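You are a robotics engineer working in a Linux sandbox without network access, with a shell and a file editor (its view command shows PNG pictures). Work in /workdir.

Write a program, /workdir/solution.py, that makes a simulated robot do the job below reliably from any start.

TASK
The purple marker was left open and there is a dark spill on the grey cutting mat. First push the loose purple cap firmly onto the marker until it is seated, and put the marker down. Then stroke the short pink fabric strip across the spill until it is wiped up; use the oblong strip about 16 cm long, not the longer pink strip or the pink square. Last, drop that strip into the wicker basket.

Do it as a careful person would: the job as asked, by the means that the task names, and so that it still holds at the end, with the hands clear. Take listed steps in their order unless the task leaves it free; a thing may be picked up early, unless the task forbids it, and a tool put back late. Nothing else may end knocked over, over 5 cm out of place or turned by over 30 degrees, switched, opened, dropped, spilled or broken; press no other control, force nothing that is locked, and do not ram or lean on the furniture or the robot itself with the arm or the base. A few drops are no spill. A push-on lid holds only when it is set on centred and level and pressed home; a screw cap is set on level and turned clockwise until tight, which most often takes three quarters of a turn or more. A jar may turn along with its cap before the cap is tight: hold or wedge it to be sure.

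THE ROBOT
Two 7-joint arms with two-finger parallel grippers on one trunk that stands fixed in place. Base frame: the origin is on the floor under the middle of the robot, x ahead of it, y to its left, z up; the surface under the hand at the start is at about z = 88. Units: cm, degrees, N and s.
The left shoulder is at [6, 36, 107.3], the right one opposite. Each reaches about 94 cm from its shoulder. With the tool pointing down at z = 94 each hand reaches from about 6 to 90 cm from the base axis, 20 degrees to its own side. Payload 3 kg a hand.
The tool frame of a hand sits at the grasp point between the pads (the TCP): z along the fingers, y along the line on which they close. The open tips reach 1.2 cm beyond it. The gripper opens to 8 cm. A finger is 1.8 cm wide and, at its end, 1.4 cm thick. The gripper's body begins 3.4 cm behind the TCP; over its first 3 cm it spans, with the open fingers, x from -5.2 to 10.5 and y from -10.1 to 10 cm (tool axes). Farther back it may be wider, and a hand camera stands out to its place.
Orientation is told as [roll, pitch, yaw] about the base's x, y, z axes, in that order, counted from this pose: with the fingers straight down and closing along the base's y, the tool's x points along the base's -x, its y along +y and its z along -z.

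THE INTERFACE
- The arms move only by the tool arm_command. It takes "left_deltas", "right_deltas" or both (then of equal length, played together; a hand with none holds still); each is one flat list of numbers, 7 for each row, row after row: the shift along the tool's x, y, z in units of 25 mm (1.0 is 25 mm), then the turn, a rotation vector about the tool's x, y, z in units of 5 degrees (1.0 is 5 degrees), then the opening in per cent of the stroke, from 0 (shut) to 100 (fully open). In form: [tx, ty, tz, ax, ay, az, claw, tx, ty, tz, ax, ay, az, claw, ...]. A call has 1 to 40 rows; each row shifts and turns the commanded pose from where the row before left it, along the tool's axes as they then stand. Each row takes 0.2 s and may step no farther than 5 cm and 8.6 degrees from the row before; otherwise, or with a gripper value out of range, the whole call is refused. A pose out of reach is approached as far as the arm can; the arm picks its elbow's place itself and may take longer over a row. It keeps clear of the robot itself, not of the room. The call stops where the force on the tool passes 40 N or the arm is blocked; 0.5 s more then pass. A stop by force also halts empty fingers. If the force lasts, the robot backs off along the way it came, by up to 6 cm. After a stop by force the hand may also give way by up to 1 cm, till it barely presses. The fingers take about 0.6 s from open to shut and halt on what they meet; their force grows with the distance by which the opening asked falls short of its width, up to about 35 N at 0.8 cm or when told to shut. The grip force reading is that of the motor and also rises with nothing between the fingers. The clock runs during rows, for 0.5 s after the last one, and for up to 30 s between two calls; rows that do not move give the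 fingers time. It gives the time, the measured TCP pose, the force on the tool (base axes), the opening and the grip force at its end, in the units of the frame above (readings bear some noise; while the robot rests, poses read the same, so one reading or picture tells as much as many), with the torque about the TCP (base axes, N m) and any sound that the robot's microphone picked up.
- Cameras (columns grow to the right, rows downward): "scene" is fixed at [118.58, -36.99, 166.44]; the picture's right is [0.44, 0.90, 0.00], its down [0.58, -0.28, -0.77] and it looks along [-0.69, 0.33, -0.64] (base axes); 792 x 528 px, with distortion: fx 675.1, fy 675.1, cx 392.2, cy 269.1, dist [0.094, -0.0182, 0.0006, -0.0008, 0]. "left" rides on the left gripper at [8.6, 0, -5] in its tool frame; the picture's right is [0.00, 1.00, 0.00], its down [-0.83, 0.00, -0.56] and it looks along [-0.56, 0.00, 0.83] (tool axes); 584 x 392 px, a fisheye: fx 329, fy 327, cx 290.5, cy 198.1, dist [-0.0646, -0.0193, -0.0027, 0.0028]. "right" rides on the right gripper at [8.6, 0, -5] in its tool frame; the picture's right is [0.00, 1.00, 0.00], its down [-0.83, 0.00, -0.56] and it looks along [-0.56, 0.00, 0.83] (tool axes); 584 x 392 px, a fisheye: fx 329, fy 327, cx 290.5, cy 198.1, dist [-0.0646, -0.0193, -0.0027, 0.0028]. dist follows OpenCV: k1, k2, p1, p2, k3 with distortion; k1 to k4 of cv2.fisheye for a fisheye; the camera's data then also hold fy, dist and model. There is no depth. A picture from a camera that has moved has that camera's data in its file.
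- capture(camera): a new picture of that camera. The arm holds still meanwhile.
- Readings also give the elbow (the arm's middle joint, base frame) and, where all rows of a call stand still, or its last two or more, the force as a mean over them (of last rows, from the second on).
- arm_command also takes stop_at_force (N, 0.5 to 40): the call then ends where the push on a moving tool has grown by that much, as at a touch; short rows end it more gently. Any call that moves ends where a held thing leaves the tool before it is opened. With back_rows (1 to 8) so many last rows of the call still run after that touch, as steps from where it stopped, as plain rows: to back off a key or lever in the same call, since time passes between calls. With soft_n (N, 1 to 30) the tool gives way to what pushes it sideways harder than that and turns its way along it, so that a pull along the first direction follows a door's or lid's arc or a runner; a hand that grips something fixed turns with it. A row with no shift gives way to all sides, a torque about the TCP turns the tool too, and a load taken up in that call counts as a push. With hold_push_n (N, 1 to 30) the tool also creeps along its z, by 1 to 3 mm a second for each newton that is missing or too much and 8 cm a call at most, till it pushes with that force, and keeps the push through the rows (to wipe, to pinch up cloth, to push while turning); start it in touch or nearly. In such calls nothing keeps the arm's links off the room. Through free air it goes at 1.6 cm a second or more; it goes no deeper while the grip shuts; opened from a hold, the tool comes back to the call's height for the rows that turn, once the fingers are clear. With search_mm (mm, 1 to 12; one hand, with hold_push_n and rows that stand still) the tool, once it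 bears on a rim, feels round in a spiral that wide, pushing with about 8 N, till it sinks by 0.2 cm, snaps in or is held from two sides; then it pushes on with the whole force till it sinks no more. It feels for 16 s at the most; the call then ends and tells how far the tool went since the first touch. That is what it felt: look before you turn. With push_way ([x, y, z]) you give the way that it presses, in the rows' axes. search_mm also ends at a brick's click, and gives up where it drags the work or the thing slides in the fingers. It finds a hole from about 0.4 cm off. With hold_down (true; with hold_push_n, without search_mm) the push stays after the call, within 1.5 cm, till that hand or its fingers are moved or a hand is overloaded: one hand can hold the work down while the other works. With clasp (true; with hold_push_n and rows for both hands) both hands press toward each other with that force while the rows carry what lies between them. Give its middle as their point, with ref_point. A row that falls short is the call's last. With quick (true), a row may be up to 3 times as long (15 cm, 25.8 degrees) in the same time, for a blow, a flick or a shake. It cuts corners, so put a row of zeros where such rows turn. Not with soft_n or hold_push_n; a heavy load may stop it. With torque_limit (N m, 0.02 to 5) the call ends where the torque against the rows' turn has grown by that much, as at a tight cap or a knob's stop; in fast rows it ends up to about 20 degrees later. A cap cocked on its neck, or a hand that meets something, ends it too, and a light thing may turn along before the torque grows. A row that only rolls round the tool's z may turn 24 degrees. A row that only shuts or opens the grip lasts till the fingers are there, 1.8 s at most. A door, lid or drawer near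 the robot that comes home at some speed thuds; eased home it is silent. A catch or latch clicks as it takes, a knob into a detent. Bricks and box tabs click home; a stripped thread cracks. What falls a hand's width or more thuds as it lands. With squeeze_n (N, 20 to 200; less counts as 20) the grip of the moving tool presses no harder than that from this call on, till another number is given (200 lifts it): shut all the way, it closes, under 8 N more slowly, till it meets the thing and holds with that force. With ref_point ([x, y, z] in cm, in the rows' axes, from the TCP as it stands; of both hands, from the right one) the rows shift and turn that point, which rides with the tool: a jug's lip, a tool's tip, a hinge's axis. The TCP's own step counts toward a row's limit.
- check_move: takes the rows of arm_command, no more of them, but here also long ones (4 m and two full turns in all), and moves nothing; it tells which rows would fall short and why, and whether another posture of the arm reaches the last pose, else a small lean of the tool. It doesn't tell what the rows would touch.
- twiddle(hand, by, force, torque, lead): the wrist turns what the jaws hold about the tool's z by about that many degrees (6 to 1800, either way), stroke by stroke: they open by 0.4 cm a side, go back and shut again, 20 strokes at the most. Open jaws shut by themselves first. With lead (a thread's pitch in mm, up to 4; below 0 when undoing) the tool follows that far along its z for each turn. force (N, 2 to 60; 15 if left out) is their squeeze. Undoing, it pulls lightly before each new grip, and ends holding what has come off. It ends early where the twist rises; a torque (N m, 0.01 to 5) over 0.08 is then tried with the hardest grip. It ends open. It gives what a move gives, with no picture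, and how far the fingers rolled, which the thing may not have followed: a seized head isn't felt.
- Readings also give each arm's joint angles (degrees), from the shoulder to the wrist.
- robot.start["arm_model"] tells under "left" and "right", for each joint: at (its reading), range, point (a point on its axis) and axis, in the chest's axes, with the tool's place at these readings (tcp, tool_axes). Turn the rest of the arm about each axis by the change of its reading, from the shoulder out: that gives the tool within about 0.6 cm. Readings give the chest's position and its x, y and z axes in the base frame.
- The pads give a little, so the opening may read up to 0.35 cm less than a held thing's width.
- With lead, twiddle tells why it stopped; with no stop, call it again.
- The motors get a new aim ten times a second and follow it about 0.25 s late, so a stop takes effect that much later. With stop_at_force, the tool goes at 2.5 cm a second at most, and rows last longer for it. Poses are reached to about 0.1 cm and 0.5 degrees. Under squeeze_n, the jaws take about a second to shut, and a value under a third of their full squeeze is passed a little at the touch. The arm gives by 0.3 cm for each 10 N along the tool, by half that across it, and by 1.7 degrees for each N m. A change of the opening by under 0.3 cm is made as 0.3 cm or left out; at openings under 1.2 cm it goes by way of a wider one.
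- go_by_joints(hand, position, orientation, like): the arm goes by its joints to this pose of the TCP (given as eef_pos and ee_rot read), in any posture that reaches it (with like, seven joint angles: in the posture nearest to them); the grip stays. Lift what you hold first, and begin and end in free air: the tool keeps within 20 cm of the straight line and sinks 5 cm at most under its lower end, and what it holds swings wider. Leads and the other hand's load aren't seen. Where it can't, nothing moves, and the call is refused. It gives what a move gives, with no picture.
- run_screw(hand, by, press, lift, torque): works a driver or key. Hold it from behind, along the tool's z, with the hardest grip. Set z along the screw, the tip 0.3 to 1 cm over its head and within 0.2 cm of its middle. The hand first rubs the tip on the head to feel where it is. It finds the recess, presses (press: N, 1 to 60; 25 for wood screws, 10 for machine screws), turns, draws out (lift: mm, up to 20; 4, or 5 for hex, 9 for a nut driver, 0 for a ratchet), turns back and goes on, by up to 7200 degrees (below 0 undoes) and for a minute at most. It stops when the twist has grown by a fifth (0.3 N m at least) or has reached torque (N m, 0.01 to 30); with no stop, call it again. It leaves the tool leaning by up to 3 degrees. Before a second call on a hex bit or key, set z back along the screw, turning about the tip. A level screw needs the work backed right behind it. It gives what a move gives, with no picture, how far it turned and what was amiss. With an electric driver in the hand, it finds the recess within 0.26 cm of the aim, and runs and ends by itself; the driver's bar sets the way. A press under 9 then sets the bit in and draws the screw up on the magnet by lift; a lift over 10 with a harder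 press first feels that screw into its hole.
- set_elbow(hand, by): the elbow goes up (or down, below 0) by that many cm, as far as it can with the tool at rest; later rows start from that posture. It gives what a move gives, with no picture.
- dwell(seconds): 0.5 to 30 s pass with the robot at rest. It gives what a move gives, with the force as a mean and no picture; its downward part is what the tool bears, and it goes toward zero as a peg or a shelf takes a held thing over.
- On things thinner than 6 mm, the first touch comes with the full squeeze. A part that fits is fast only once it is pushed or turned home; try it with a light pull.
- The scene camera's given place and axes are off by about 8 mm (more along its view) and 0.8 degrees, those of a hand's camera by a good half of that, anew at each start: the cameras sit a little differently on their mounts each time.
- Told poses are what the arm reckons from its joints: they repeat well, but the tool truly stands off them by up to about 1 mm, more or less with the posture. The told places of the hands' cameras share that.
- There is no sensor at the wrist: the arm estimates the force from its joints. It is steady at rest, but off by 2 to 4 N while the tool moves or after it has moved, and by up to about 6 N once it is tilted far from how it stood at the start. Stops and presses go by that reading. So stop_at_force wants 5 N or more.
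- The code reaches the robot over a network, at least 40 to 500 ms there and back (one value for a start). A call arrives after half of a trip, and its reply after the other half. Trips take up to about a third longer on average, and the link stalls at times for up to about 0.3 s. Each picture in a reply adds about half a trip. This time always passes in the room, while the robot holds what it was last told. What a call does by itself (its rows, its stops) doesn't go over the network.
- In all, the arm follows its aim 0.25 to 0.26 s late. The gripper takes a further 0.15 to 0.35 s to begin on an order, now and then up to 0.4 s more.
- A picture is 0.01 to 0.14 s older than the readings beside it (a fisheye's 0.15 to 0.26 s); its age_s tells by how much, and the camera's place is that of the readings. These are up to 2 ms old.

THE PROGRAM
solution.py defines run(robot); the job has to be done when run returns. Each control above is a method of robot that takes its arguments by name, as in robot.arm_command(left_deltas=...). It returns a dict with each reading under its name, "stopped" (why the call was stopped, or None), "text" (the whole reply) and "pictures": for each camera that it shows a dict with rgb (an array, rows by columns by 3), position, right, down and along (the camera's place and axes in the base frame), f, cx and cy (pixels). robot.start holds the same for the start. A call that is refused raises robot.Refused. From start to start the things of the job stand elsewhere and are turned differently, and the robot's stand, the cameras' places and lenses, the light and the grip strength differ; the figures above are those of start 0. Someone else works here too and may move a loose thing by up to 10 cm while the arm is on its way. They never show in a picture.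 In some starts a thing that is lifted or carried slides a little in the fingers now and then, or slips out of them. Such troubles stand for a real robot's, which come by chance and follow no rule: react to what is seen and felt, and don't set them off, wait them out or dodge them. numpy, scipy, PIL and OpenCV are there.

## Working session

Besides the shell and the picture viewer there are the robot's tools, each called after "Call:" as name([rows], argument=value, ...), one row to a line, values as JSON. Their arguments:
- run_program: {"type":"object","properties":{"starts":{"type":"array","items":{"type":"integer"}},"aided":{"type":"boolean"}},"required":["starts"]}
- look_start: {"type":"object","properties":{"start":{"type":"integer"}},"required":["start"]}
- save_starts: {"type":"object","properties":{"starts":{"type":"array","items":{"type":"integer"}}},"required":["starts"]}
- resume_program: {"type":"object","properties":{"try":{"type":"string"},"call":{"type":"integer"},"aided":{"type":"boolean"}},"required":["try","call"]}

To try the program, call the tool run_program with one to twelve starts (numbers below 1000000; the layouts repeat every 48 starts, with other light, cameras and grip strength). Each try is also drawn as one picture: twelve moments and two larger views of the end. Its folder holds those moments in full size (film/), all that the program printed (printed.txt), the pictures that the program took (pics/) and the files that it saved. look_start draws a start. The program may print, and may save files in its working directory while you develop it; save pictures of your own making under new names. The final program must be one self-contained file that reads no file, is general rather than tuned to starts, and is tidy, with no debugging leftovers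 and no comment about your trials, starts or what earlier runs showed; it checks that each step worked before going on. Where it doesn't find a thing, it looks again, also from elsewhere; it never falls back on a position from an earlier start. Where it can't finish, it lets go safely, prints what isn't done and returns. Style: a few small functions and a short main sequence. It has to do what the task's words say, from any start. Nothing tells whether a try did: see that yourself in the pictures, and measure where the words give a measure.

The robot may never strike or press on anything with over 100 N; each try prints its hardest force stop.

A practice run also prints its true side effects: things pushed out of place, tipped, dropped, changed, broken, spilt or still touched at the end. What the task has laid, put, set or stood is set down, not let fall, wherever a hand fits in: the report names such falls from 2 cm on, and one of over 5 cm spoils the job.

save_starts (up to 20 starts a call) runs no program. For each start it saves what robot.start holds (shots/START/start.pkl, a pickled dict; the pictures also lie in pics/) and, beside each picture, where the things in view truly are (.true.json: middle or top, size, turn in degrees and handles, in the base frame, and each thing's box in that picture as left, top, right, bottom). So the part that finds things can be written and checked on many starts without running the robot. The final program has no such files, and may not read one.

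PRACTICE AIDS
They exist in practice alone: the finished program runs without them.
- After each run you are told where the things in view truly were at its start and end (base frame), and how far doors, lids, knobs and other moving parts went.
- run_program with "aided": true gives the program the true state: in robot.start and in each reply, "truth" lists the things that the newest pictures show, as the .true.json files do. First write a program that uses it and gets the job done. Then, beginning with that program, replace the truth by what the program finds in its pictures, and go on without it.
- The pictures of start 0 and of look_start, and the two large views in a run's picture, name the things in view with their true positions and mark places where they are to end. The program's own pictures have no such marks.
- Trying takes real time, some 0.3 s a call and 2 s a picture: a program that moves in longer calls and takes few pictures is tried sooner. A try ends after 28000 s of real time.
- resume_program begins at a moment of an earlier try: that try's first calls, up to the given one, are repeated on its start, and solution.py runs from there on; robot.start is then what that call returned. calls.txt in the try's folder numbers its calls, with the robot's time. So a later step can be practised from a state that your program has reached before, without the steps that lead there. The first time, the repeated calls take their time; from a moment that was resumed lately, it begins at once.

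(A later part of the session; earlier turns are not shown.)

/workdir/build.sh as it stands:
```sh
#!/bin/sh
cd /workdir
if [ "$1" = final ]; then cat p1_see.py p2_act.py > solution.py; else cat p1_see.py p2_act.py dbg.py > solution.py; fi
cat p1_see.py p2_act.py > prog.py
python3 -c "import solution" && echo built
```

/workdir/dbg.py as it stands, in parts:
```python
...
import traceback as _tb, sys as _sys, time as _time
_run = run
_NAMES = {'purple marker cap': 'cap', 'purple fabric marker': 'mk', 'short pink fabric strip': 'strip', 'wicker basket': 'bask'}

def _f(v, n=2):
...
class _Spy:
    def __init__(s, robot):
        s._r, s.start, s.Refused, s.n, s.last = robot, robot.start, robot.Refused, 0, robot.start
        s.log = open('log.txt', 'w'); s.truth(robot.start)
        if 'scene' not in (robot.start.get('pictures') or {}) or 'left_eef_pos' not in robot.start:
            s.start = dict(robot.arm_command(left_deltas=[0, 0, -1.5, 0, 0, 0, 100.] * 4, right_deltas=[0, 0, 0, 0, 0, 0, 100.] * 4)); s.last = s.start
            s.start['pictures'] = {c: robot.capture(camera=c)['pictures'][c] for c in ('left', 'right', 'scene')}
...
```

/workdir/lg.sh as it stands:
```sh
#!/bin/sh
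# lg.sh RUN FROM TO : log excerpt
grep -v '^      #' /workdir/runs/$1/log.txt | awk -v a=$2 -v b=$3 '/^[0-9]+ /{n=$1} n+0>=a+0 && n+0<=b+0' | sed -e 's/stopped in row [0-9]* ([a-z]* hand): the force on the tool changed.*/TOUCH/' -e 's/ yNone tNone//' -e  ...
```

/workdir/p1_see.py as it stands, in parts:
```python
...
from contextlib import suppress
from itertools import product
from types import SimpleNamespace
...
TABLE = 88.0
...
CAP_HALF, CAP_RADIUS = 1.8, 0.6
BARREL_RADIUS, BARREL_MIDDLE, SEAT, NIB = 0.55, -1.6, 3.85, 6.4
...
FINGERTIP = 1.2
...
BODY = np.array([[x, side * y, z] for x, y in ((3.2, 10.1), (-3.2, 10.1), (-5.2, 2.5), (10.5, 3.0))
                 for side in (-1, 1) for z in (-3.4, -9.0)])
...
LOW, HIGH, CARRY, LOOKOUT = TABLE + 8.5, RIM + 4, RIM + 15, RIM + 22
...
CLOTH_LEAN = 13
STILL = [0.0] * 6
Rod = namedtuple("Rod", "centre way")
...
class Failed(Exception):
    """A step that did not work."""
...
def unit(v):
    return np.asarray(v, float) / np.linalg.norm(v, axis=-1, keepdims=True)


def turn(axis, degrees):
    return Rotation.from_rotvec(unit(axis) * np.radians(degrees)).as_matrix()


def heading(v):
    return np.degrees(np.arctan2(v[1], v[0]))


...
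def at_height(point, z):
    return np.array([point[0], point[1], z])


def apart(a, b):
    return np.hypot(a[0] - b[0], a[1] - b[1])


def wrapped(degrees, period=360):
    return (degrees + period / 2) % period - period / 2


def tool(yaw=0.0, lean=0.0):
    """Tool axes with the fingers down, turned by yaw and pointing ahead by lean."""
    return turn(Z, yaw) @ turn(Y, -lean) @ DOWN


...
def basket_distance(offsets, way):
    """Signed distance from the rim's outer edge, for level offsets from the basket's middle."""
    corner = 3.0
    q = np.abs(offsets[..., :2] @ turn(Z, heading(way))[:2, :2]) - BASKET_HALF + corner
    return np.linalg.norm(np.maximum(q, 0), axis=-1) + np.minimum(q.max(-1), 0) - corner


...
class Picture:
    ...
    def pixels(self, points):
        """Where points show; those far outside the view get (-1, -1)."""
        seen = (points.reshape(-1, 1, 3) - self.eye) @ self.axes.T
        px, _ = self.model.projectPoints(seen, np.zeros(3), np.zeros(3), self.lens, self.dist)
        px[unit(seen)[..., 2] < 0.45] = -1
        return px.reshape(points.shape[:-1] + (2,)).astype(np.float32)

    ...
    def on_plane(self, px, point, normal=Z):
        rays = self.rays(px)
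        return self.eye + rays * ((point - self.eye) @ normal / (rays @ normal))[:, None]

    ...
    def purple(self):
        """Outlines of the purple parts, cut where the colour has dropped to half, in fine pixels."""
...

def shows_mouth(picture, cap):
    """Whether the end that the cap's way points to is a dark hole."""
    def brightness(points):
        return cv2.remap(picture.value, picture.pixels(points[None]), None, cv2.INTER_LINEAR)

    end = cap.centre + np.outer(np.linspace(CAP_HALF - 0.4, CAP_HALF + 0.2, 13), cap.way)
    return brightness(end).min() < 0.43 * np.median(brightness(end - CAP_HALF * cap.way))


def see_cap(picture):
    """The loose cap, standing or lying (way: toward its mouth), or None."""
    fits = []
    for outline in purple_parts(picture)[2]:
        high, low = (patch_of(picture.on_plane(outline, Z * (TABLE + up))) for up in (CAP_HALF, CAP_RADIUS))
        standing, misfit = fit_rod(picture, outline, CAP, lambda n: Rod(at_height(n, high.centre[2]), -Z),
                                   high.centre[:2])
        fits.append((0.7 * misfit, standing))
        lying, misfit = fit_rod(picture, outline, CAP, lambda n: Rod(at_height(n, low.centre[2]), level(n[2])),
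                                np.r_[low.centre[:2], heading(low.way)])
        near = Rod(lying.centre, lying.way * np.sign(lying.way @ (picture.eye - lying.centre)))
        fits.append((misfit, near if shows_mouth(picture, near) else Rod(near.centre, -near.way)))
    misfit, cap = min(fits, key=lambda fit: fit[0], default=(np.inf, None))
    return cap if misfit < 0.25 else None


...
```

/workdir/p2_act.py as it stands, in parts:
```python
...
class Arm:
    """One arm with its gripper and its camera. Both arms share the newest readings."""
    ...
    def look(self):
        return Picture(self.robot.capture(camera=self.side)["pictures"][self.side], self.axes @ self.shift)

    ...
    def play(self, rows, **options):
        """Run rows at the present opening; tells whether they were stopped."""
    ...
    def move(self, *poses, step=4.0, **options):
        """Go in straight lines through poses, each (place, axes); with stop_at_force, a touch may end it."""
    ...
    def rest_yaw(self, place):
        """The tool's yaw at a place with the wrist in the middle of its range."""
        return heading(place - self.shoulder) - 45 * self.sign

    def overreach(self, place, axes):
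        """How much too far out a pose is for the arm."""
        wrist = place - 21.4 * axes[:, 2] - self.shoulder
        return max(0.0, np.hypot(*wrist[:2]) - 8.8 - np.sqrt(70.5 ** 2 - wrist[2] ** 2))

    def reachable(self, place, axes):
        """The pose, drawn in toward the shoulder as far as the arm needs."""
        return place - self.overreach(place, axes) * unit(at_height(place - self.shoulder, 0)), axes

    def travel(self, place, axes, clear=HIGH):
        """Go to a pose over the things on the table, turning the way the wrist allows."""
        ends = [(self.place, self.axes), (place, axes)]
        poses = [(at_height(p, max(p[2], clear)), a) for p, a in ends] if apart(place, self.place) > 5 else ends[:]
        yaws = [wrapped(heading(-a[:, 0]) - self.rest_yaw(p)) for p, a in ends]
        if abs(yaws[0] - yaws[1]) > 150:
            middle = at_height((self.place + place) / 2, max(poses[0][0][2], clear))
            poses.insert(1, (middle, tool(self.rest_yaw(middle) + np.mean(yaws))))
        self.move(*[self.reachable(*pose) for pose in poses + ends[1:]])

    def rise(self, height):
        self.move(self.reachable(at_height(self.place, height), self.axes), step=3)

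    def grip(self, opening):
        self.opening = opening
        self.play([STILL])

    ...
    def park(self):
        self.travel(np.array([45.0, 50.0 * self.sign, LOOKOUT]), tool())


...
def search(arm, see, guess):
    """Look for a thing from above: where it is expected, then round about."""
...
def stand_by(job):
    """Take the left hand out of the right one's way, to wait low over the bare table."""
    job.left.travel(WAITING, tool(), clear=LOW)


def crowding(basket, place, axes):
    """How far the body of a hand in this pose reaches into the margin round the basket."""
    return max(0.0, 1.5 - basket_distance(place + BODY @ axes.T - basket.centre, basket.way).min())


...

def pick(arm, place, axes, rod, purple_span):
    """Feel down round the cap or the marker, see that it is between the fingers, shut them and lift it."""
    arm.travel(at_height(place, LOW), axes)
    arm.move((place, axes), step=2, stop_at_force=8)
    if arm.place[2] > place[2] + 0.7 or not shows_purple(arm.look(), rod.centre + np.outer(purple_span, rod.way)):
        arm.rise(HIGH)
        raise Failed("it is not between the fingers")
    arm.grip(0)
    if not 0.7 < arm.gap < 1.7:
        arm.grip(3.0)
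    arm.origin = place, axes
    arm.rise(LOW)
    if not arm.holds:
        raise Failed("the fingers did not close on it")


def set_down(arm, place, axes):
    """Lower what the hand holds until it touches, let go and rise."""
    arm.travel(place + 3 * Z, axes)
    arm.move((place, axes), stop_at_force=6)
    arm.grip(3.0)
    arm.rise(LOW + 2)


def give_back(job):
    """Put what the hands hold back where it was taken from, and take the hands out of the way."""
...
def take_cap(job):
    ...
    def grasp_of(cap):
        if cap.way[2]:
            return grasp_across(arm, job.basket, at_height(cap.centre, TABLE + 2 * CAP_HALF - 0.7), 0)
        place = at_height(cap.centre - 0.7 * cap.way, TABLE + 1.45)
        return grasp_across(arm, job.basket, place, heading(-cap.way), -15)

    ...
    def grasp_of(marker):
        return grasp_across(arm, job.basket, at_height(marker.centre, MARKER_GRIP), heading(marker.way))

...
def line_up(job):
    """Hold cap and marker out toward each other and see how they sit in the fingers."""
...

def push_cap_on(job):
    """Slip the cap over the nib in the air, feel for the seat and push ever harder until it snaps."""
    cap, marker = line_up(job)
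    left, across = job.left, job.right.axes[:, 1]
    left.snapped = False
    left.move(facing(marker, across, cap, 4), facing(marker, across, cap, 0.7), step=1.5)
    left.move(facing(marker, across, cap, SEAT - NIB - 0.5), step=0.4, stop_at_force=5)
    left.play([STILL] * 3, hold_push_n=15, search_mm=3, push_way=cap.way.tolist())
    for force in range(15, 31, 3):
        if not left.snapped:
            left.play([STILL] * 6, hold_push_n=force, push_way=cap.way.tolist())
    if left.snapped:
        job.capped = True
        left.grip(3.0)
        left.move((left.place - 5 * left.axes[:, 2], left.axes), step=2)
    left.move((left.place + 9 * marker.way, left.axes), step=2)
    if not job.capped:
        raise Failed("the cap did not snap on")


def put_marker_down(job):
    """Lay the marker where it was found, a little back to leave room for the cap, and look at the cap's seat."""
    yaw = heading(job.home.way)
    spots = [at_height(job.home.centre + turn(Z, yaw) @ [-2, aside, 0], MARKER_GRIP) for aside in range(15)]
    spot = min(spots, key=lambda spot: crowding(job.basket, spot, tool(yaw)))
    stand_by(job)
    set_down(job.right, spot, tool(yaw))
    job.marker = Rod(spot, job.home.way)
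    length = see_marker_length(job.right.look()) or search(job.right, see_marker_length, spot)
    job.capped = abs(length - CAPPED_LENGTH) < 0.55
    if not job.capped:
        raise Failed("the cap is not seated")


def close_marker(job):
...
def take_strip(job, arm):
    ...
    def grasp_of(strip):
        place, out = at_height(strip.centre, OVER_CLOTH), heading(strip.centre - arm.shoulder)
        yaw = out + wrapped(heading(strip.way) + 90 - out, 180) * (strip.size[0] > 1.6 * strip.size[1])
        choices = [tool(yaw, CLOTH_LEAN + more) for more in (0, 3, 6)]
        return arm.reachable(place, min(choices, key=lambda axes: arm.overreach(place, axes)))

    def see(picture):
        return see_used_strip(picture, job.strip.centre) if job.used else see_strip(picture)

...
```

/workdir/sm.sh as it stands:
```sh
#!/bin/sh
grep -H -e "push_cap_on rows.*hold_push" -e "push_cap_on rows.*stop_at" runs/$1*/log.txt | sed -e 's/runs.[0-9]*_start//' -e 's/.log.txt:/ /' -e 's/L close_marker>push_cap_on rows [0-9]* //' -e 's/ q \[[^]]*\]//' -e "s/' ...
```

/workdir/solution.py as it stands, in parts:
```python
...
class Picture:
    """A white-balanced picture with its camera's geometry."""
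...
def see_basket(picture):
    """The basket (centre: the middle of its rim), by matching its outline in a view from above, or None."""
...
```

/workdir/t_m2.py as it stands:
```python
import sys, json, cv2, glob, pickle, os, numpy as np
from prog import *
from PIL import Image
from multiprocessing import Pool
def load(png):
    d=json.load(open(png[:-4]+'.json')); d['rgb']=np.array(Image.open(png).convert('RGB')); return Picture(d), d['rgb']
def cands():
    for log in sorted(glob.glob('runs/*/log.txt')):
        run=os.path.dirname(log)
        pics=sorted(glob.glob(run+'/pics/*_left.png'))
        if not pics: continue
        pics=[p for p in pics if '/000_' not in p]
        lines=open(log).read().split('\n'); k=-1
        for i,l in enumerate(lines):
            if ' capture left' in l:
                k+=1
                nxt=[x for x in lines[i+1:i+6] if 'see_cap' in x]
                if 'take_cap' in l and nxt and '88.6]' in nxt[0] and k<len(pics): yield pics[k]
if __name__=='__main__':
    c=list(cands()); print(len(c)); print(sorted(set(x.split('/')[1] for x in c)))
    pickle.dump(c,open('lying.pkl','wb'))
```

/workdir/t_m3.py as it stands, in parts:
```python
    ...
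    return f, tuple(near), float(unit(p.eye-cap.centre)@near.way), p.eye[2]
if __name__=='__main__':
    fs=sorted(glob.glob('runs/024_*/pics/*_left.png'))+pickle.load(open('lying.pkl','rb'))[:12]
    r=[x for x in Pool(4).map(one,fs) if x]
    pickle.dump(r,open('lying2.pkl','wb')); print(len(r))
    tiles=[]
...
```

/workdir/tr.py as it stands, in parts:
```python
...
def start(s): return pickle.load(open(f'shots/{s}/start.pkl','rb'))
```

```bash
cd /workdir && grep "^CM" runs/025_start19/log.txt | sed -e 's/(1 is at the shoulder)//' | cut -c1-200; python3 - <<'EOF'
s=open('p1_see.py').read()
a=s.index("def shows_mouth"); b=s.index("def see_cap(")
s=s[:a]+'''def mouth_score(picture, outline, cap):
    """Above zero where the lying cap's way points to its mouth: a dark hole, and squarer than the other end."""
    along, across = ((picture.on_plane(outline, cap.centre) - cap.centre) @ turn(Z, heading(cap.way)))[:, :2].T

    def squareness(depth):
        return (depth + across).max() + (depth - across).max() - np.ptp(across[depth > -0.8])

    steps = np.arange(-CAP_HALF, 1.0, 0.05)
    line = picture.pixels(cap.centre + np.outer(CAP_HALF + steps, cap.way)[None])
    light = cv2.remap(picture.value, line, None, cv2.INTER_LINEAR)[0]
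    light /= np.median(light[steps < -0.6])
    hole = min(0.58, light[steps > 0.35].min() - 0.08) - light[np.abs(steps + 0.1) < 0.33].min()
    return hole + 1.5 * (squareness(along - along.max()) - squareness(along.min() - along) - 0.055)


'''+s[b:]
s=s.replace("near if shows_mouth(picture, near) else","near if mouth_score(picture, outline, near) > 0 else")
open('p1_see.py','w').write(s)
EOF
./build.sh; cat > t_m5.py <<'EOF'
from t_m3 import *
def sc(a):
    f,near,fac,z=a; p,rgb=load(f); near=Rod(*near)
    o=min(p.purple(),key=lambda c:np.linalg.norm(c.mean(0)-p.pixels(near.centre)))
    u,v=p.pixels(near.centre).astype(int); h=int(800/np.linalg.norm(p.eye-near.centre))
    pad=np.pad(rgb,((h,h),(h,h),(0,0))); t=cv2.resize(pad[v:v+2*h,u:u+2*h],(90,90),interpolation=cv2.INTER_CUBIC)
    s=mouth_score(p,o,near)
    cv2.putText(t,'%.2f%s'%(s,'H' if z>107 else ''),(1,12),0,0.42,(255,0,0) if s>0 else (0,200,0),1); return t
if __name__=='__main__':
    r=pickle.load(open('lying2.pkl','rb'))+[x for x in Pool(4).map(one,sorted(glob.glob('runs/025_*/pics/*_left.png'))) if x]
    tiles=Pool(4).map(sc,r)
    while len(tiles)%15: tiles.append(tiles[0]*0)
    Image.fromarray(np.vstack([np.hstack(tiles[i:i+15]) for i in range(0,len(tiles),15)])).save('v/a.png')
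EOF
python3 t_m5.py
```

```text
CM 0 0 26 20.0 left hand would fall short: row 2 (row 2: the arm would meet the robot's body; short by 12.2 cm and 0.0 degrees; another posture of the arm reaches the last pose)
CM 0 0 29 23.0 left hand would fall short: row 2 (row 2: joint 2, 4 at its end ; short by 6.6 cm and 0.0 degrees; another posture of the arm reaches the last pose)
CM 0 0 32 26.0 every row is in reach
CM 0 0 35 29.0 every row is in reach
CM 0 0 38 32.0 every row is in reach
CM 0 0 41 35.0 every row is in reach
CM 0 -15 26 25.5 every row is in reach
CM 0 -15 29 28.5 every row is in reach
CM 0 -15 32 31.5 every row is in reach
CM 0 -15 35 34.5 every row is in reach
CM 0 -15 38 37.5 every row is in reach
CM 0 -15 41 40.5 every row is in reach
CM -90 -15 26 20.8 left hand would fall short: row 2 (row 2: the arm would meet the robot's body; short by 12.7 cm and 0.0 degrees; another posture of the arm reaches the last pose)
CM -90 -15 29 23.7 left hand would fall short: row 2 (row 2: the arm would meet the robot's body; short by 6.2 cm and 0.0 degrees; another posture of the arm reaches the last pose)
CM -90 -15 32 26.6 every row is in reach
CM -90 -15 35 29.5 every row is in reach
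CM -90 -15 38 32.5 every row is in reach
CM -90 -15 41 35.4 every row is in reach
CM -170 -15 26 14.6 left hand would fall short: row 1, 2 (row 1: joint 2, 4 at its end ; short by 3.7 cm and 23.0 degrees; another posture of the arm reaches the last pose)
CM -170 -15 29 17.6 left hand would fall short: row 1, 2 (row 1: joint 2, 4 at its end ; short by 1.7 cm and 12.0 degrees; another posture of the arm reaches the last pose)
CM -170 -15 32 20.6 left hand would fall short: row 2 (row 2: joint 2, 4 at its end ; short by 12.0 cm and 0.0 degrees; another posture of the arm reaches the last pose)
CM -170 -15 35 23.6 left hand would fall short: row 2 (row 2: the arm would meet the robot's body; short by 9.2 cm and 0.0 degrees; another posture of the arm reaches the last pose)
CM -170 -15 38 26.6 every row is in reach
CM -170 -15 41 29.6 every row is in reach
built/workdir/prog.py:254: RuntimeWarning: divide by zero encountered in divide
  light /= np.median(light[steps < -0.6])
/workdir/prog.py:254: RuntimeWarning: invalid value encountered in divide
  light /= np.median(light[steps < -0.6])
```

View /workdir/v/a.png

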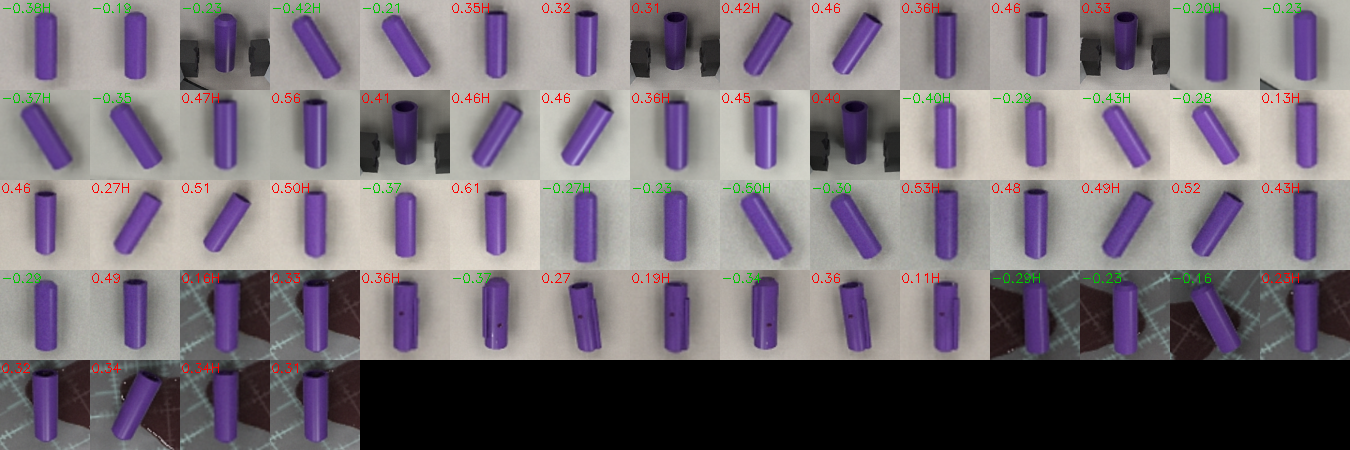

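```bash
cd /workdir && python3 - <<'EOF'
s=open('p1_see.py').read()
s=s.replace("cv2.INTER_LINEAR)[0]\n    light /=","cv2.INTER_LINEAR)[0] + 1\n    light /=")
open('p1_see.py','w').write(s)
s=open('p2_act.py').read()
def swap(a,b,new):
    global s
    i=s.index(a); j=s.index(b,i); s=s[:i]+new+s[j:]
swap("    def overreach(","    def travel(",'''    def overreach(self, place, axes):
        """How much too far from the shoulder a pose is; below zero, how much too close."""
        wrist = place - 21.4 * axes[:, 2] - self.shoulder
        out = np.hypot(*wrist[:2])
        return out - np.clip(out, 27, 8.8 + np.sqrt(70.5 ** 2 - wrist[2] ** 2))

    def reachable(self, place, axes):
        """The pose, shifted toward or away from the shoulder as far as the arm needs."""
        return place - self.overreach(place, axes) * unit(at_height(place - self.shoulder, 0)), axes

''')
s=s.replace('''    def overreach(''','''    def wrist_turn(self, place, axes):
        return wrapped(heading(-axes[:, 0]) - self.rest_yaw(place))

    def overreach(''')
s=s.replace("yaws = [wrapped(heading(-a[:, 0]) - self.rest_yaw(p)) for p, a in ends]","yaws = [self.wrist_turn(*end) for end in ends]")
swap("def crowding(","def pick(",'''def needed_shift(job, arm, place, axes):
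    """The level shift that would bring a pose within reach and keep the hand's body off the basket."""
    crowding = max(0.0, 1.5 - basket_distance(place + BODY @ axes.T - job.basket.centre, job.basket.way).min())
    return crowding * unit(at_height(place - job.basket.centre, 0)) + arm.reachable(place, axes)[0] - place


def hindrance(job, arm, place, axes):
    """Zero for a pose that wrist, reach and basket all allow."""
    return np.linalg.norm(needed_shift(job, arm, place, axes)) + 100 * (abs(arm.wrist_turn(place, axes)) > 145)


def easiest(job, arm, poses):
    return min(poses, key=lambda pose: hindrance(job, arm, *pose))


def grasp_across(job, arm, place, yaw, lean=0.0):
    """The pose for a grasp. Where that yaw is hindered, the hand comes askew, opened wider."""
    def cost(twist):
        swing = abs(wrapped(yaw + twist - heading(-arm.axes[:, 0])))
        return 40 * hindrance(job, arm, place, tool(yaw + twist, lean)) + abs(twist) + 0.3 * swing

    twist = min(range(-60, 61, 5), key=cost)
    arm.opening = 3.0 + abs(twist) / 15
    return place, tool(yaw + twist, lean)


def draw_clear(job, thing, shift):
    """Reach behind a thing with the tip of the leaning left hand and draw it broadside into the open."""
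    if basket_distance(thing.centre - job.basket.centre, job.basket.way) < -2:
        raise Failed("it lies in the basket")
    arm, away = job.left, unit(shift - (shift @ thing.way) * thing.way)
    behind = at_height(thing.centre - 2 * away, TABLE + BARREL_RADIUS)
    tip = job.held_cap.centre + CAP_HALF * job.held_cap.way if arm.holds else FINGERTIP * Z
    leans = [(-away, 27)] if arm.holds else [(-away, 20), (away, -20)]
    choices = [tool(heading(way) + twist, lean) for twist in sorted(range(-45, 46, 5), key=abs) for way, lean in leans]
    place, axes = easiest(job, arm, [(behind - axes @ tip, axes) for axes in choices])
    job.right.park()
    arm.grip(0)
    arm.travel(place + 7 * away + 4 * Z, axes)
    arm.move((place + 4 * Z, axes), (place, axes), step=0.5, stop_at_force=8)
    arm.move((arm.place + 10 * away, axes), step=0.5)
    arm.rise(HIGH)


def approach(job, arm, see, thing, grasp_of):
    """Close in on a thing until a picture from just above it shows it where it was aimed at."""
    height = HIGH
    for _ in range(8):
        aim, axes = grasp_of(thing)
        arm.travel(at_height(aim, height), axes)
        thing = see(arm.look()) or search(arm, see, thing.centre)
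        place, axes = grasp_of(thing)
        if apart(place, aim) < 6 and hindrance(job, arm, place, axes) > 1:
            draw_clear(job, thing, needed_shift(job, arm, place, axes))
            raise Failed("it lay where the hand could not take it")
        if apart(place, aim) < 0.9 and height == LOW:
            return thing
        height = LOW if apart(place, aim) < 6 else HIGH
    raise Failed("it does not show twice in the same place")


''')
s=s.replace("grasp_across(arm, job.basket,","grasp_across(job, arm,")
s=s.replace('''    spot = min(spots, key=lambda spot: crowding(job.basket, spot, tool(yaw)))
    stand_by(job)
    set_down(job.right, spot, tool(yaw))
''','''    spot, axes = easiest(job, job.right, [(spot, tool(yaw)) for spot in spots])
    stand_by(job)
    set_down(job.right, spot, axes)
''')
s=s.replace('''        choices = [tool(yaw, CLOTH_LEAN + more) for more in (0, 3, 6)]
        return arm.reachable(place, min(choices, key=lambda axes: arm.overreach(place, axes)))
''','''        choices = [tool(yaw + twist, CLOTH_LEAN + more) for twist in (0, 45, -45, 90, -90) for more in (0, 3, 6)]
        return arm.reachable(*easiest(job, arm, [(place, axes) for axes in choices]))
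''')
swap("def push_cap_on(","def put_marker_down(",'''def press_home(arm, way):
    """Feel for the seat, then push ever harder until the cap snaps on."""
    arm.play([STILL] * 3, hold_push_n=15, search_mm=3, push_way=way.tolist())
    for force in range(15, 31, 3):
        if not arm.snapped:
            arm.play([STILL] * 6, hold_push_n=force, push_way=way.tolist())


def push_cap_on(job):
    """Slip the cap over the nib in the air, press it home and take the left hand off it."""
    cap, marker = line_up(job)
    left, ahead = job.left, partial(facing, marker, job.right.axes[:, 1], cap)
    left.snapped = False
    left.move(ahead(4), ahead(0.7), step=1.5)
    left.move(ahead(SEAT - NIB - 0.5), step=0.4, stop_at_force=5)
    if (left.place - ahead(-0.8)[0]) @ marker.way < 0:
        press_home(left, cap.way)
    job.capped = left.snapped
    if job.capped:
        left.grip(3.0)
        left.move((left.place - 5 * left.axes[:, 2], left.axes), step=2)
    left.move((left.place + 9 * marker.way, left.axes), step=2)
    if not job.capped:
        give_back(job)
        raise Failed("the cap did not snap on")


''')
open('p2_act.py','w').write(s)
s=open('p1_see.py').read()
s=s.replace("from itertools import product","from functools import partial\nfrom itertools import product")
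open('p1_see.py','w').write(s)
EOF
./build.sh; ./lg.sh 024_start13 76 80 170; tail -3 runs/012_start10/calls.txt; ./lg.sh 012_start10 19 23 220
```

```text
built
76 t97.2 L _run>push_cap_on rows 6 {'hold_push_n': 21} [53.28,14.91,103.95] [-102.4,-28.7,56.7] F [7.8,17.3,5.9] gap 1.12 0.93 gf 39.0 heard: snap
77 t98.4 L _run>push_cap_on>grip rows 1  [52.99,14.09,103.73] [-102.4,-28.7,55.7] F [1.1,0.6,1.7] gap 3.01 0.93 gf 0.0 
78 t99.5 L _run>push_cap_on rows 3  [49.27,17.34,102.83] [-102.4,-28.7,55.8] F [2.3,-0.8,0.9] gap 3.01 0.93 gf 0.1 
79 t101.1 L _run>push_cap_on rows 5  [52.06,24.98,106.59] [-102.4,-28.7,55.7] F [2.0,-0.6,0.7] gap 3.01 0.93 gf 0.2 
80 t104.5 L _run>put_marker_down>stand_by>travel rows 14  [41.91,66.03,96.55] [0.1,-0.2,0.2] F [-0.6,-0.8,1.8] gap 3.01 0.93 gf 0.1 
72 107.3 s arm_command
73 108.9 s arm_command
74 112.3 s arm_command
19 t29.8 R take_marker>pick>reach_down rows 1 {'stop_at_force': 8} [43.46,6.14,89.35] [-0.2,-0.1,23.2] F [-0.7,-2.2,1.8] gap 1.2 4.69 gf 0.1 
20 t31.4 R take_marker>pick>grip rows 1  [43.47,6.13,89.35] [-0.2,-0.1,23.2] F [-0.6,-2.4,1.7] gap 1.2 0.0 gf 25.5 
21 t32.9 R take_marker>pick>grip rows 1  [43.47,6.13,89.35] [-0.2,-0.1,23.2] F [-0.7,-2.3,1.8] gap 1.2 3.0 gf 0.0 
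22 t34.3 R take_marker>pick>rise rows 3  [43.42,6.08,96.54] [-0.2,-0.2,23.2] F [0.0,-0.6,0.4] gap 1.2 3.0 gf 0.0 
!! Trying to cap the marker and put it down: the fingers did not close on it.
23 t36.1 L take_marker>travel rows 1  [50.02,50.15,102.96] [0.2,0.2,0.0] F [-1.9,0.2,0.7] gap 1.2 3.0 gf 32.7 
```

```bash
cd /workdir && grep camera_shift runs/012_start10/log.txt; python3 - <<'EOF'
s=open('p2_act.py').read()
i=s.index("def press_home("); j=s.index("def push_cap_on(")
s=s[:i]+'''def press_home(arm, way):
    """Feel for the seat, push ever harder until the cap snaps on, and ease off."""
    push = partial(arm.play, [STILL] * 6, push_way=way.tolist())
    push(hold_push_n=15, search_mm=3)
    for force in range(15, 31, 3):
        if not arm.snapped:
            push(hold_push_n=force)
    push(hold_push_n=5)


'''+s[j:]
open('p2_act.py','w').write(s)
s=open('dbg.py').read()
s=s.replace("left_deltas=[0, 0, -1.5, 0, 0, 0, 100.] * 4,","left_deltas=[0, 0, -1.5, 0, 0, 0, _CLAW] * 4,").replace("_run = run\n","_run = run\n_CLAW = 100.\n")
open('dbg.py','w').write(s)
import re
sh=re.findall(r'camera_shift (\[.*?\])',open('runs/012_start10/log.txt').read())
open('x5.py','w').write('''

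_CLAW = 0.
_sh = [%s, %s]
def camera_shift(*a): return np.array(_sh.pop(0))
def _run(robot):
    readings = dict(robot.start)
    job = SimpleNamespace(left=Arm(robot, "left", readings), right=Arm(robot, "right", readings), capped=False, used=False)
    job.left.opening = 0; job.held_cap = Rod(1.1 * Z, Z); job.left.origin = (np.array([40, 18, 90.9]), tool())
    job.cap = Rod(np.array([40, 18, 89.8]), -Z)
    job.basket = see_basket(Picture(robot.start['pictures']['scene']))
    job.marker = job.home = Rod(np.array([43.5, 6.1, 88.55]), X)
    for _ in range(5):
        try:
            close_marker(job); print('capped'); break
        except Failed as e: print(e)
''' % tuple(sh))
EOF
./build.sh; cat x5.py >> solution.py
```

```text
      -> camera_shift [-0.41,-0.56,-0.33] 0.0s
      -> camera_shift [-0.2,0.38,0.13] 0.0s
built
```

Call:
resume_program(try="runs/012_start10", call=22, aided=true)

```text
start 10: the program ran to its end; ended at 136 s after 47 calls; force stops 0; side effects: none; picture: runs/026_start10/film.png
truly, at the start (base frame, cm): purple fabric marker middle [43.2, 6.2, 88.5], turned -92.0 degrees; short pink fabric strip middle [80.4, 8.0, 88.3], its own corners [[78.1, 16.3, 88.3], [76.3, 0.4, 88.3], [82.6, -0.3, 88.3], [84.4, 15.7, 88.3]], 100% lying open; wicker basket middle [40.3, -15.3, 93.5], turned -19.0 degrees; thread tension dial middle [72.6, -37.1, 112.3], turned to 90.0 degrees (shut 0.0, open 180.0); thread take-up lever middle [73.7, -40.9, 114.1], slid to 0.0 (shut -0.1, open 4.0); start and stop key middle [73.2, -36.6, 105.5], slid to -0.0 (shut 0.0, open 0.3); backstitch key middle [73.2, -39.0, 105.5], slid to -0.0 (shut 0.0, open 0.3); needle bar middle [77.3, -38.3, 102.9], slid to 0.0 (shut 0.0, open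 3.0); blue star square middle [57.2, -18.2, 88.0], its own corners [[51.1, -12.8, 88.0], [51.8, -24.2, 88.0], [63.1, -23.6, 88.0], [62.5, -12.3, 88.0]], 100% lying open; presser bar middle [79.0, -38.3, 102.3], slid to 0.8 (shut 0.0, open 0.8); purple marker cap middle [39.1, 16.3, 89.8], turned -92.0 degrees; red dotted scrap middle [45.4, -16.0, 88.9], its own corners [[41.3, -14.6, 88.8], [45.4, -20.3, 88.9], [49.5, -17.4, 88.9], [45.4, -11.8, 88.9]], 100% lying open; bobbin cover middle [70.7, -38.1, 95.5], slid to 0.0 (shut 0.0, open 3.4); bobbin middle [69.4, -24.0, 88.6], turned -92.0 degrees; sewing speed slider middle [72.2, -53.5, 112.6], slid to 0.0 (shut 0.0, open 4.4); bobbin middle [72.7, -38.1, 94.7], turned -92.0 degrees
truly, at the end (base frame, cm): purple fabric marker middle [41.3, 9.1, 88.6], turned -91.0 degrees; short pink fabric strip middle [80.4, 8.0, 88.3], its own corners [[78.1, 16.3, 88.3], [76.3, 0.4, 88.3], [82.6, -0.3, 88.3], [84.4, 15.7, 88.3]], 100% lying open; wicker basket middle [40.3, -15.3, 93.5], turned -19.0 degrees; purple marker cap middle [46.9, 9.1, 88.6], turned 106.0 degrees; green dotted scrap middle [35.6, -13.6, 88.8], its own corners [[32.3, -16.5, 88.8], [39.3, -15.7, 88.8], [38.9, -10.7, 88.8], [31.9, -11.5, 88.8]], 100% lying open; red dotted scrap middle [45.4, -16.0, 88.9], its own corners [[41.3, -14.6, 88.8], [45.4, -20.3, 88.9], [49.5, -17.4, 88.9], [45.4, -11.8, 88.9]], 100% lying open; long pink fabric strip middle [65.6, 83.7, 88.3], its own corners [[53.8, 85.2, 88.3], [54.7, 78.9, 88.3], [77.0, 82.2, 88.3], [76.9, 88.4, 88.3]], 100% lying open; blue star square middle [57.2, -18.2, 88.0], its own corners [[51.1, -12.8, 88.0], [51.8, -24.2, 88.0], [63.1, -23.6, 88.0], [62.5, -12.3, 88.0]], 100% lying open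; clear quilting ruler middle [74.5, 59.5, 88.5], turned -92.0 degrees; blue and cream quilt unit middle [77.0, 52.8, 88.3], its own corners [[63.6, 58.8, 88.3], [63.4, 47.8, 88.3], [90.0, 47.0, 88.3], [90.2, 57.9, 88.3]], 100% lying open; bobbin middle [69.4, -24.0, 88.6], turned -92.0 degrees; pink flower square middle [56.2, -32.2, 88.0], its own corners [[51.5, -25.7, 88.0], [49.8, -36.9, 88.0], [61.0, -38.7, 88.0], [62.7, -27.5, 88.0]], 100% lying open
truly, parts that move: thread tension dial turns from 0 (shut) to 180 (open) degrees: 90 at the start, 90 to 90 on the way, 90 at the end; thread take-up lever slides from -1 (shut) to 40 (open) mm: 0 at the start, 0 to 0 on the way, 0 at the end; start and stop key slides from 0 (shut) to 3 (open) mm: -0 at the start, -0 to -0 on the way, -0 at the end; backstitch key slides from 0 (shut) to 3 (open) mm: -0 at the start, -0 to -0 on the way, -0 at the end; needle bar slides from 0 (shut) to 30 (open) mm: 0 at the start, 0 to 0 on the way, 0 at the end; presser bar slides from 0 (shut) to 8 (open) mm: 8 at the start, 8 to 8 on the way, 8 at the end; bobbin cover slides from 0 (shut) to 34 (open) mm: 0 at the start, 0 to 0 on the way, 0 at the end; sewing speed slider slides from 0 (shut) to 44 (open) mm: 0 at the start, 0 to 0 on the way, 0 at the end
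[13 t72] it lay where the hand could not take it
[43 t135] capped
```

```bash
cd /workdir && ./lg.sh 026_start10 4 21 170 | grep -v capture | sed -e 's/_run>take_marker>//' -e 's/ gap.*//' -e 's/ | cap.*//'; ./sm.sh 026 | cut -c1-180
```

```text
4 t47.7 R approach>travel rows 8  [43.48,6.01,102.83] [-0.3,0.5,24.5] F [-1.5,-1.7,1.5]
      TRUE mk [42.3,-0.7,88.5] y-94.0 t90
      -> see_marker ([42.68,-0.81,88.55] [1.0,-0.05,0.0]) 0.0s
6 t49.8 R approach>travel rows 3  [42.74,-0.84,103.01] [0.3,-0.3,27.1] F [0.6,0.0,0.7]
      TRUE mk [42.3,-0.7,88.5] y-94.0 t90
      -> see_marker ([42.5,-0.81,88.55] [1.0,-0.07,0.0]) 0.0s
8 t54.0 R approach>draw_clear>park>travel rows 14  [45.13,-49.88,121.24] [-0.2,-0.1,0.0] F [0.3,-0.6,0.7]
9 t55.1 L approach>draw_clear>grip rows 1  [41.96,65.99,96.59] [0.3,0.2,-0.1] F [-1.6,-0.1,-1.6]
10 t60.0 L approach>draw_clear>travel rows 20  [43.19,5.38,95.35] [0.1,-27.1,-108.7] F [-1.5,1.5,-0.2]
11 t65.2 L approach>draw_clear rows 22 {'stop_at_force': 8} [42.81,-1.5,91.05] [0.0,-27.1,-108.6] F [-0.4,-1.1,0.4]
12 t70.0 L approach>draw_clear rows 20  [43.51,8.51,91.08] [0.0,-27.1,-109.2] F [-1.8,-2.1,0.1]
13 t71.7 L approach>draw_clear>rise rows 4  [43.43,8.49,103.02] [0.0,-27.0,-109.1] F [-1.3,-1.6,-1.0]
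!! it lay where the hand could not take it
14 t76.4 L stand_by>travel rows 15  [42.01,65.91,96.45] [0.1,0.2,0.1] F [-2.5,-0.2,0.0]
15 t79.0 R find_basket>search>look_down_on>travel rows 9  [40.43,-15.15,121.09] [0.1,20.1,0.1] F [-1.5,-1.0,2.2]
      TRUE mk [41.3,7.5,88.5] y-59.0 t90
      -> see_basket ([40.0,-15.6,99.0] [-0.95,0.31,0.0]) 0.2s
17 t82.2 R approach>travel rows 8  [43.43,6.0,102.91] [-0.1,0.2,25.0] F [-0.1,-0.8,1.4]
      TRUE mk [41.3,7.5,88.5] y-59.0 t90
      -> see_marker ([41.45,7.45,88.55] [0.85,0.52,0.0]) 0.0s
19 t84.0 R approach>travel rows 2  [41.41,7.47,96.59] [-0.1,-0.4,31.1] F [-1.0,-0.1,0.5]
      TRUE mk [41.3,7.5,88.5] y-59.0 t90
      -> see_marker ([41.58,7.57,88.55] [0.85,0.53,0.0]) 0.0s
21 t85.7 R pick>travel rows 1  [41.68,7.63,96.44] [0.0,0.4,32.0] F [-0.6,0.8,0.8]
10 32 t107.3 L _run>close_marker>push_cap_on rows 10 {'stop_at_force': 5} [54.4,16.48,105.37] F [-1.4,-1.3,-0.6] gf 32.8 TOUCH
```

View /workdir/runs/026_start10/film.png

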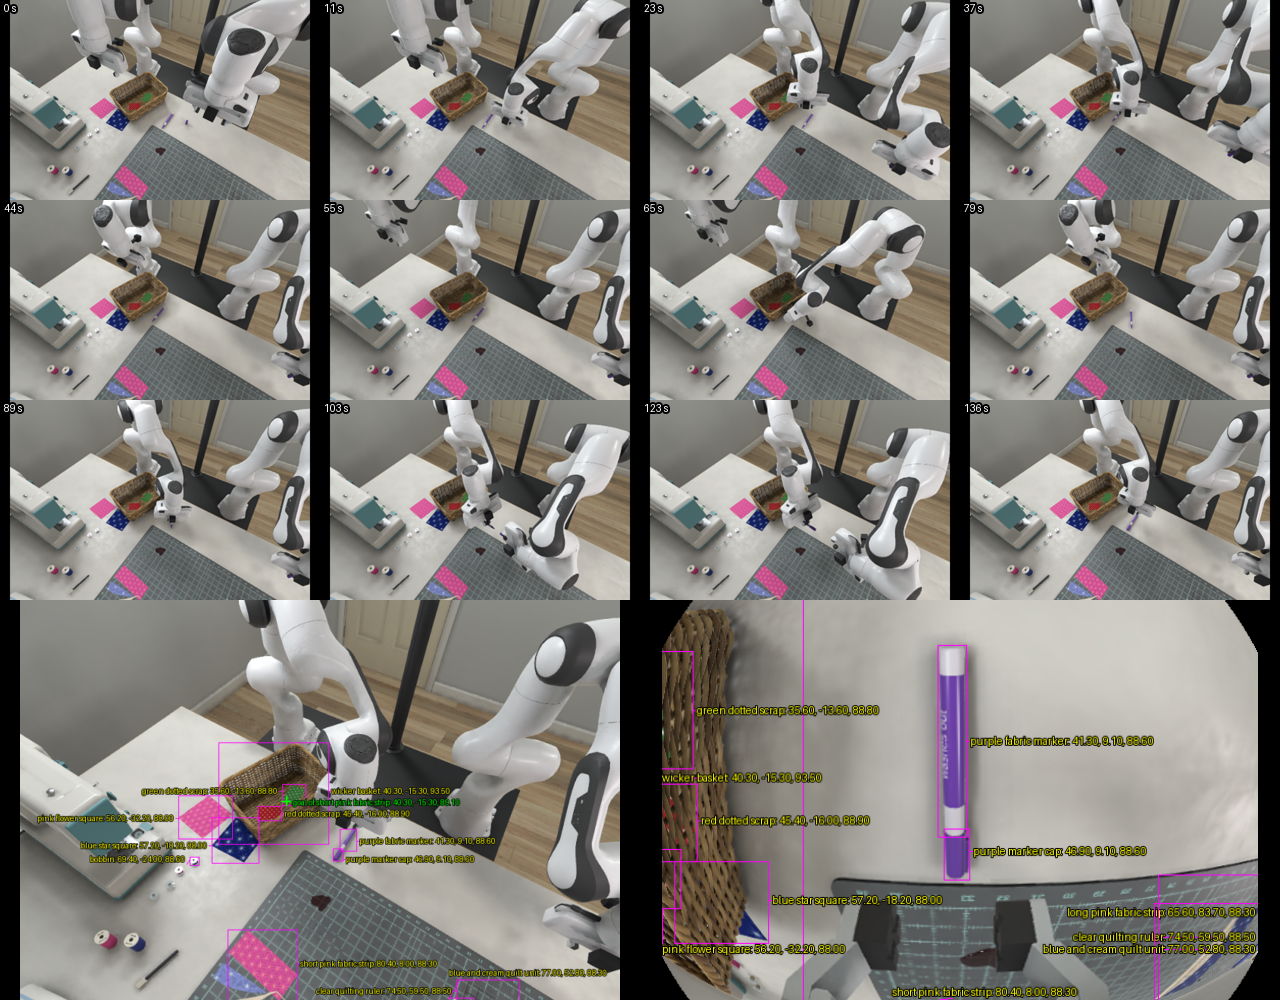

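```bash
cd /workdir && ./build.sh; sed -i 's/push_cap_on rows.\*hold_push/press_home rows/; s/L close_marker>push_cap_on rows \[0-9\]\* /L [a-z_>]* rows [0-9]* /' sm.sh; ./sm.sh 026 | cut -c1-150
```

```text
built
10 32 t107.3 {'stop_at_force': 5} [54.4,16.48,105.37] F [-1.4,-1.3,-0.6] gf 32.8 TOUCH
10 33 t115.1 {15 s3} [54.05,15.38,104.57] F [-0.4,-1.4,-1.4] gf 32.8 : [-0.33, -0.97, -0.65]; heard: snap; stopped in row 6 (left hand): SANK
10 34 t117.2 {5} [53.99,15.16,104.39] F [0.1,5.8,0.1] gf 33.1 
```

Call:
resume_program(try="runs/022_start19", call=45, aided=true)

```text
start 19: the program ran to its end; ended at 238 s after 86 calls; force stops 0; side effects: none; picture: runs/027_start19/film.png
truly, at the start (base frame, cm): purple fabric marker middle [39.4, 9.7, 88.5], turned -86.0 degrees; short pink fabric strip middle [76.2, 15.0, 88.3], its own corners [[73.2, 23.0, 88.3], [72.9, 7.0, 88.3], [79.2, 7.0, 88.3], [79.5, 23.1, 88.3]], 100% lying open; wicker basket middle [41.2, -37.4, 93.5], turned -109.0 degrees; start and stop key middle [73.3, -30.0, 105.5], slid to -0.0 (shut 0.0, open 0.3); backstitch key middle [73.5, -32.4, 105.5], slid to -0.0 (shut 0.0, open 0.3); purple marker cap middle [34.3, 19.4, 89.8], turned -86.0 degrees; needle bar middle [77.6, -31.4, 102.9], slid to 0.0 (shut 0.0, open 3.0); blue star square middle [55.6, -13.3, 88.0], its own corners [[49.1, -8.5, 88.0], [50.8, -19.7, 88.0], [62.1, -18.1, 88.0], [60.3, -6.9, 88.0]], 100% lying open; presser bar middle [79.3, -31.2, 102.3], slid to 0.8 (shut 0.0, open 0.8); bobbin cover middle [71.0, -31.8, 95.5], slid to 0.0 (shut 0.0, open 3.4); sewing speed slider middle [73.9, -47.0, 112.6], slid to 0.0 (shut 0.0, open 4.4); pink flower square middle [56.0, -27.3, 88.0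], its own corners [[50.6, -21.2, 88.0], [50.0, -32.6, 88.0], [61.3, -33.4, 88.0], [62.0, -22.0, 88.0]], 100% lying open; bobbin middle [68.4, -17.9, 88.6], turned -86.0 degrees; bobbin middle [73.0, -31.6, 94.7], turned -86.0 degrees; presser foot middle [78.7, -31.3, 97.3], slid to -0.0 (shut 0.0, open 0.4)
truly, at the end (base frame, cm): purple fabric marker middle [37.3, 9.1, 88.6], turned -83.0 degrees; short pink fabric strip middle [40.1, -40.8, 89.3], its own corners [[36.6, -37.8, 88.8], [35.1, -40.3, 88.8], [37.4, -45.2, 88.8], [42.6, -37.1, 89.1]], 51% lying open; wicker basket middle [41.2, -37.4, 93.5], turned -109.0 degrees; red dotted scrap middle [40.5, -42.5, 88.8], its own corners [[41.9, -38.4, 88.8], [36.3, -42.6, 88.8], [39.2, -46.6, 88.8], [44.8, -42.4, 88.9]], 100% lying open; green dotted scrap middle [42.9, -32.7, 88.9], its own corners [[40.0, -29.4, 88.8], [40.8, -36.4, 88.8], [45.8, -35.9, 88.9], [45.0, -29.0, 88.9]], 100% lying open; pink flower square middle [56.0, -27.3, 88.0], its own corners [[50.6, -21.2, 88.0], [50.0, -32.6, 88.0], [61.3, -33.4, 88.0], [62.0, -22.0, 88.0]], 100% lying open; bobbin cover middle [71.0, -31.8, 95.5], slid to 0.0 (shut 0.0, open 3.4); feed dog switch middle [70.2, -42.4, 92.8], slid to 0.0 (shut 0.0, open 2.0); needle bar middle [77.6, -31.4, 102.9], slid to 0.0 (shut 0.0, open 3.0); blue and cream quilt unit middle [68.7, 59.2, 88.3], its own corners [[54.8, 63.8, 88.3], [55.7, 52.9, 88.3], [82.2, 54.7, 88.3], [81.4, 65.6, 88.3]], 100% lying open; clear quilting ruler middle [65.6, 65.6, 88.5], turned -86.0 degrees; bobbin middle [73.0, -31.6, 94.7], turned -86.0 degrees; presser bar middle [79.3, -31.2, 102.3], slid to 0.8 (shut 0.0, open 0.8); thread spool middle [82.3, -50.6, 119.8], turned -86.0 degrees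; blue star square middle [55.6, -13.3, 88.0], its own corners [[49.1, -8.5, 88.0], [50.8, -19.7, 88.0], [62.1, -18.1, 88.0], [60.3, -6.9, 88.0]], 100% lying open; sewing machine middle [79.7, -44.7, 105.7], turned -86.0 degrees
truly, parts that move: start and stop key slides from 0 (shut) to 3 (open) mm: -0 at the start, -0 to -0 on the way, -0 at the end; backstitch key slides from 0 (shut) to 3 (open) mm: -0 at the start, -0 to -0 on the way, -0 at the end; needle bar slides from 0 (shut) to 30 (open) mm: 0 at the start, 0 to 0 on the way, 0 at the end; presser bar slides from 0 (shut) to 8 (open) mm: 8 at the start, 8 to 8 on the way, 8 at the end; bobbin cover slides from 0 (shut) to 34 (open) mm: 0 at the start, 0 to 0 on the way, 0 at the end; sewing speed slider slides from 0 (shut) to 44 (open) mm: 0 at the start, 0 to 0 on the way, 0 at the end; presser foot slides from 0 (shut) to 4 (open) mm: -0 at the start, -0 to -0 on the way, -0 at the end; stitch length dial turns from 0 (shut) to 180 (open) degrees: 60 at the start, 60 to 60 on the way, 60 at the end
[82 t238] Done.
```

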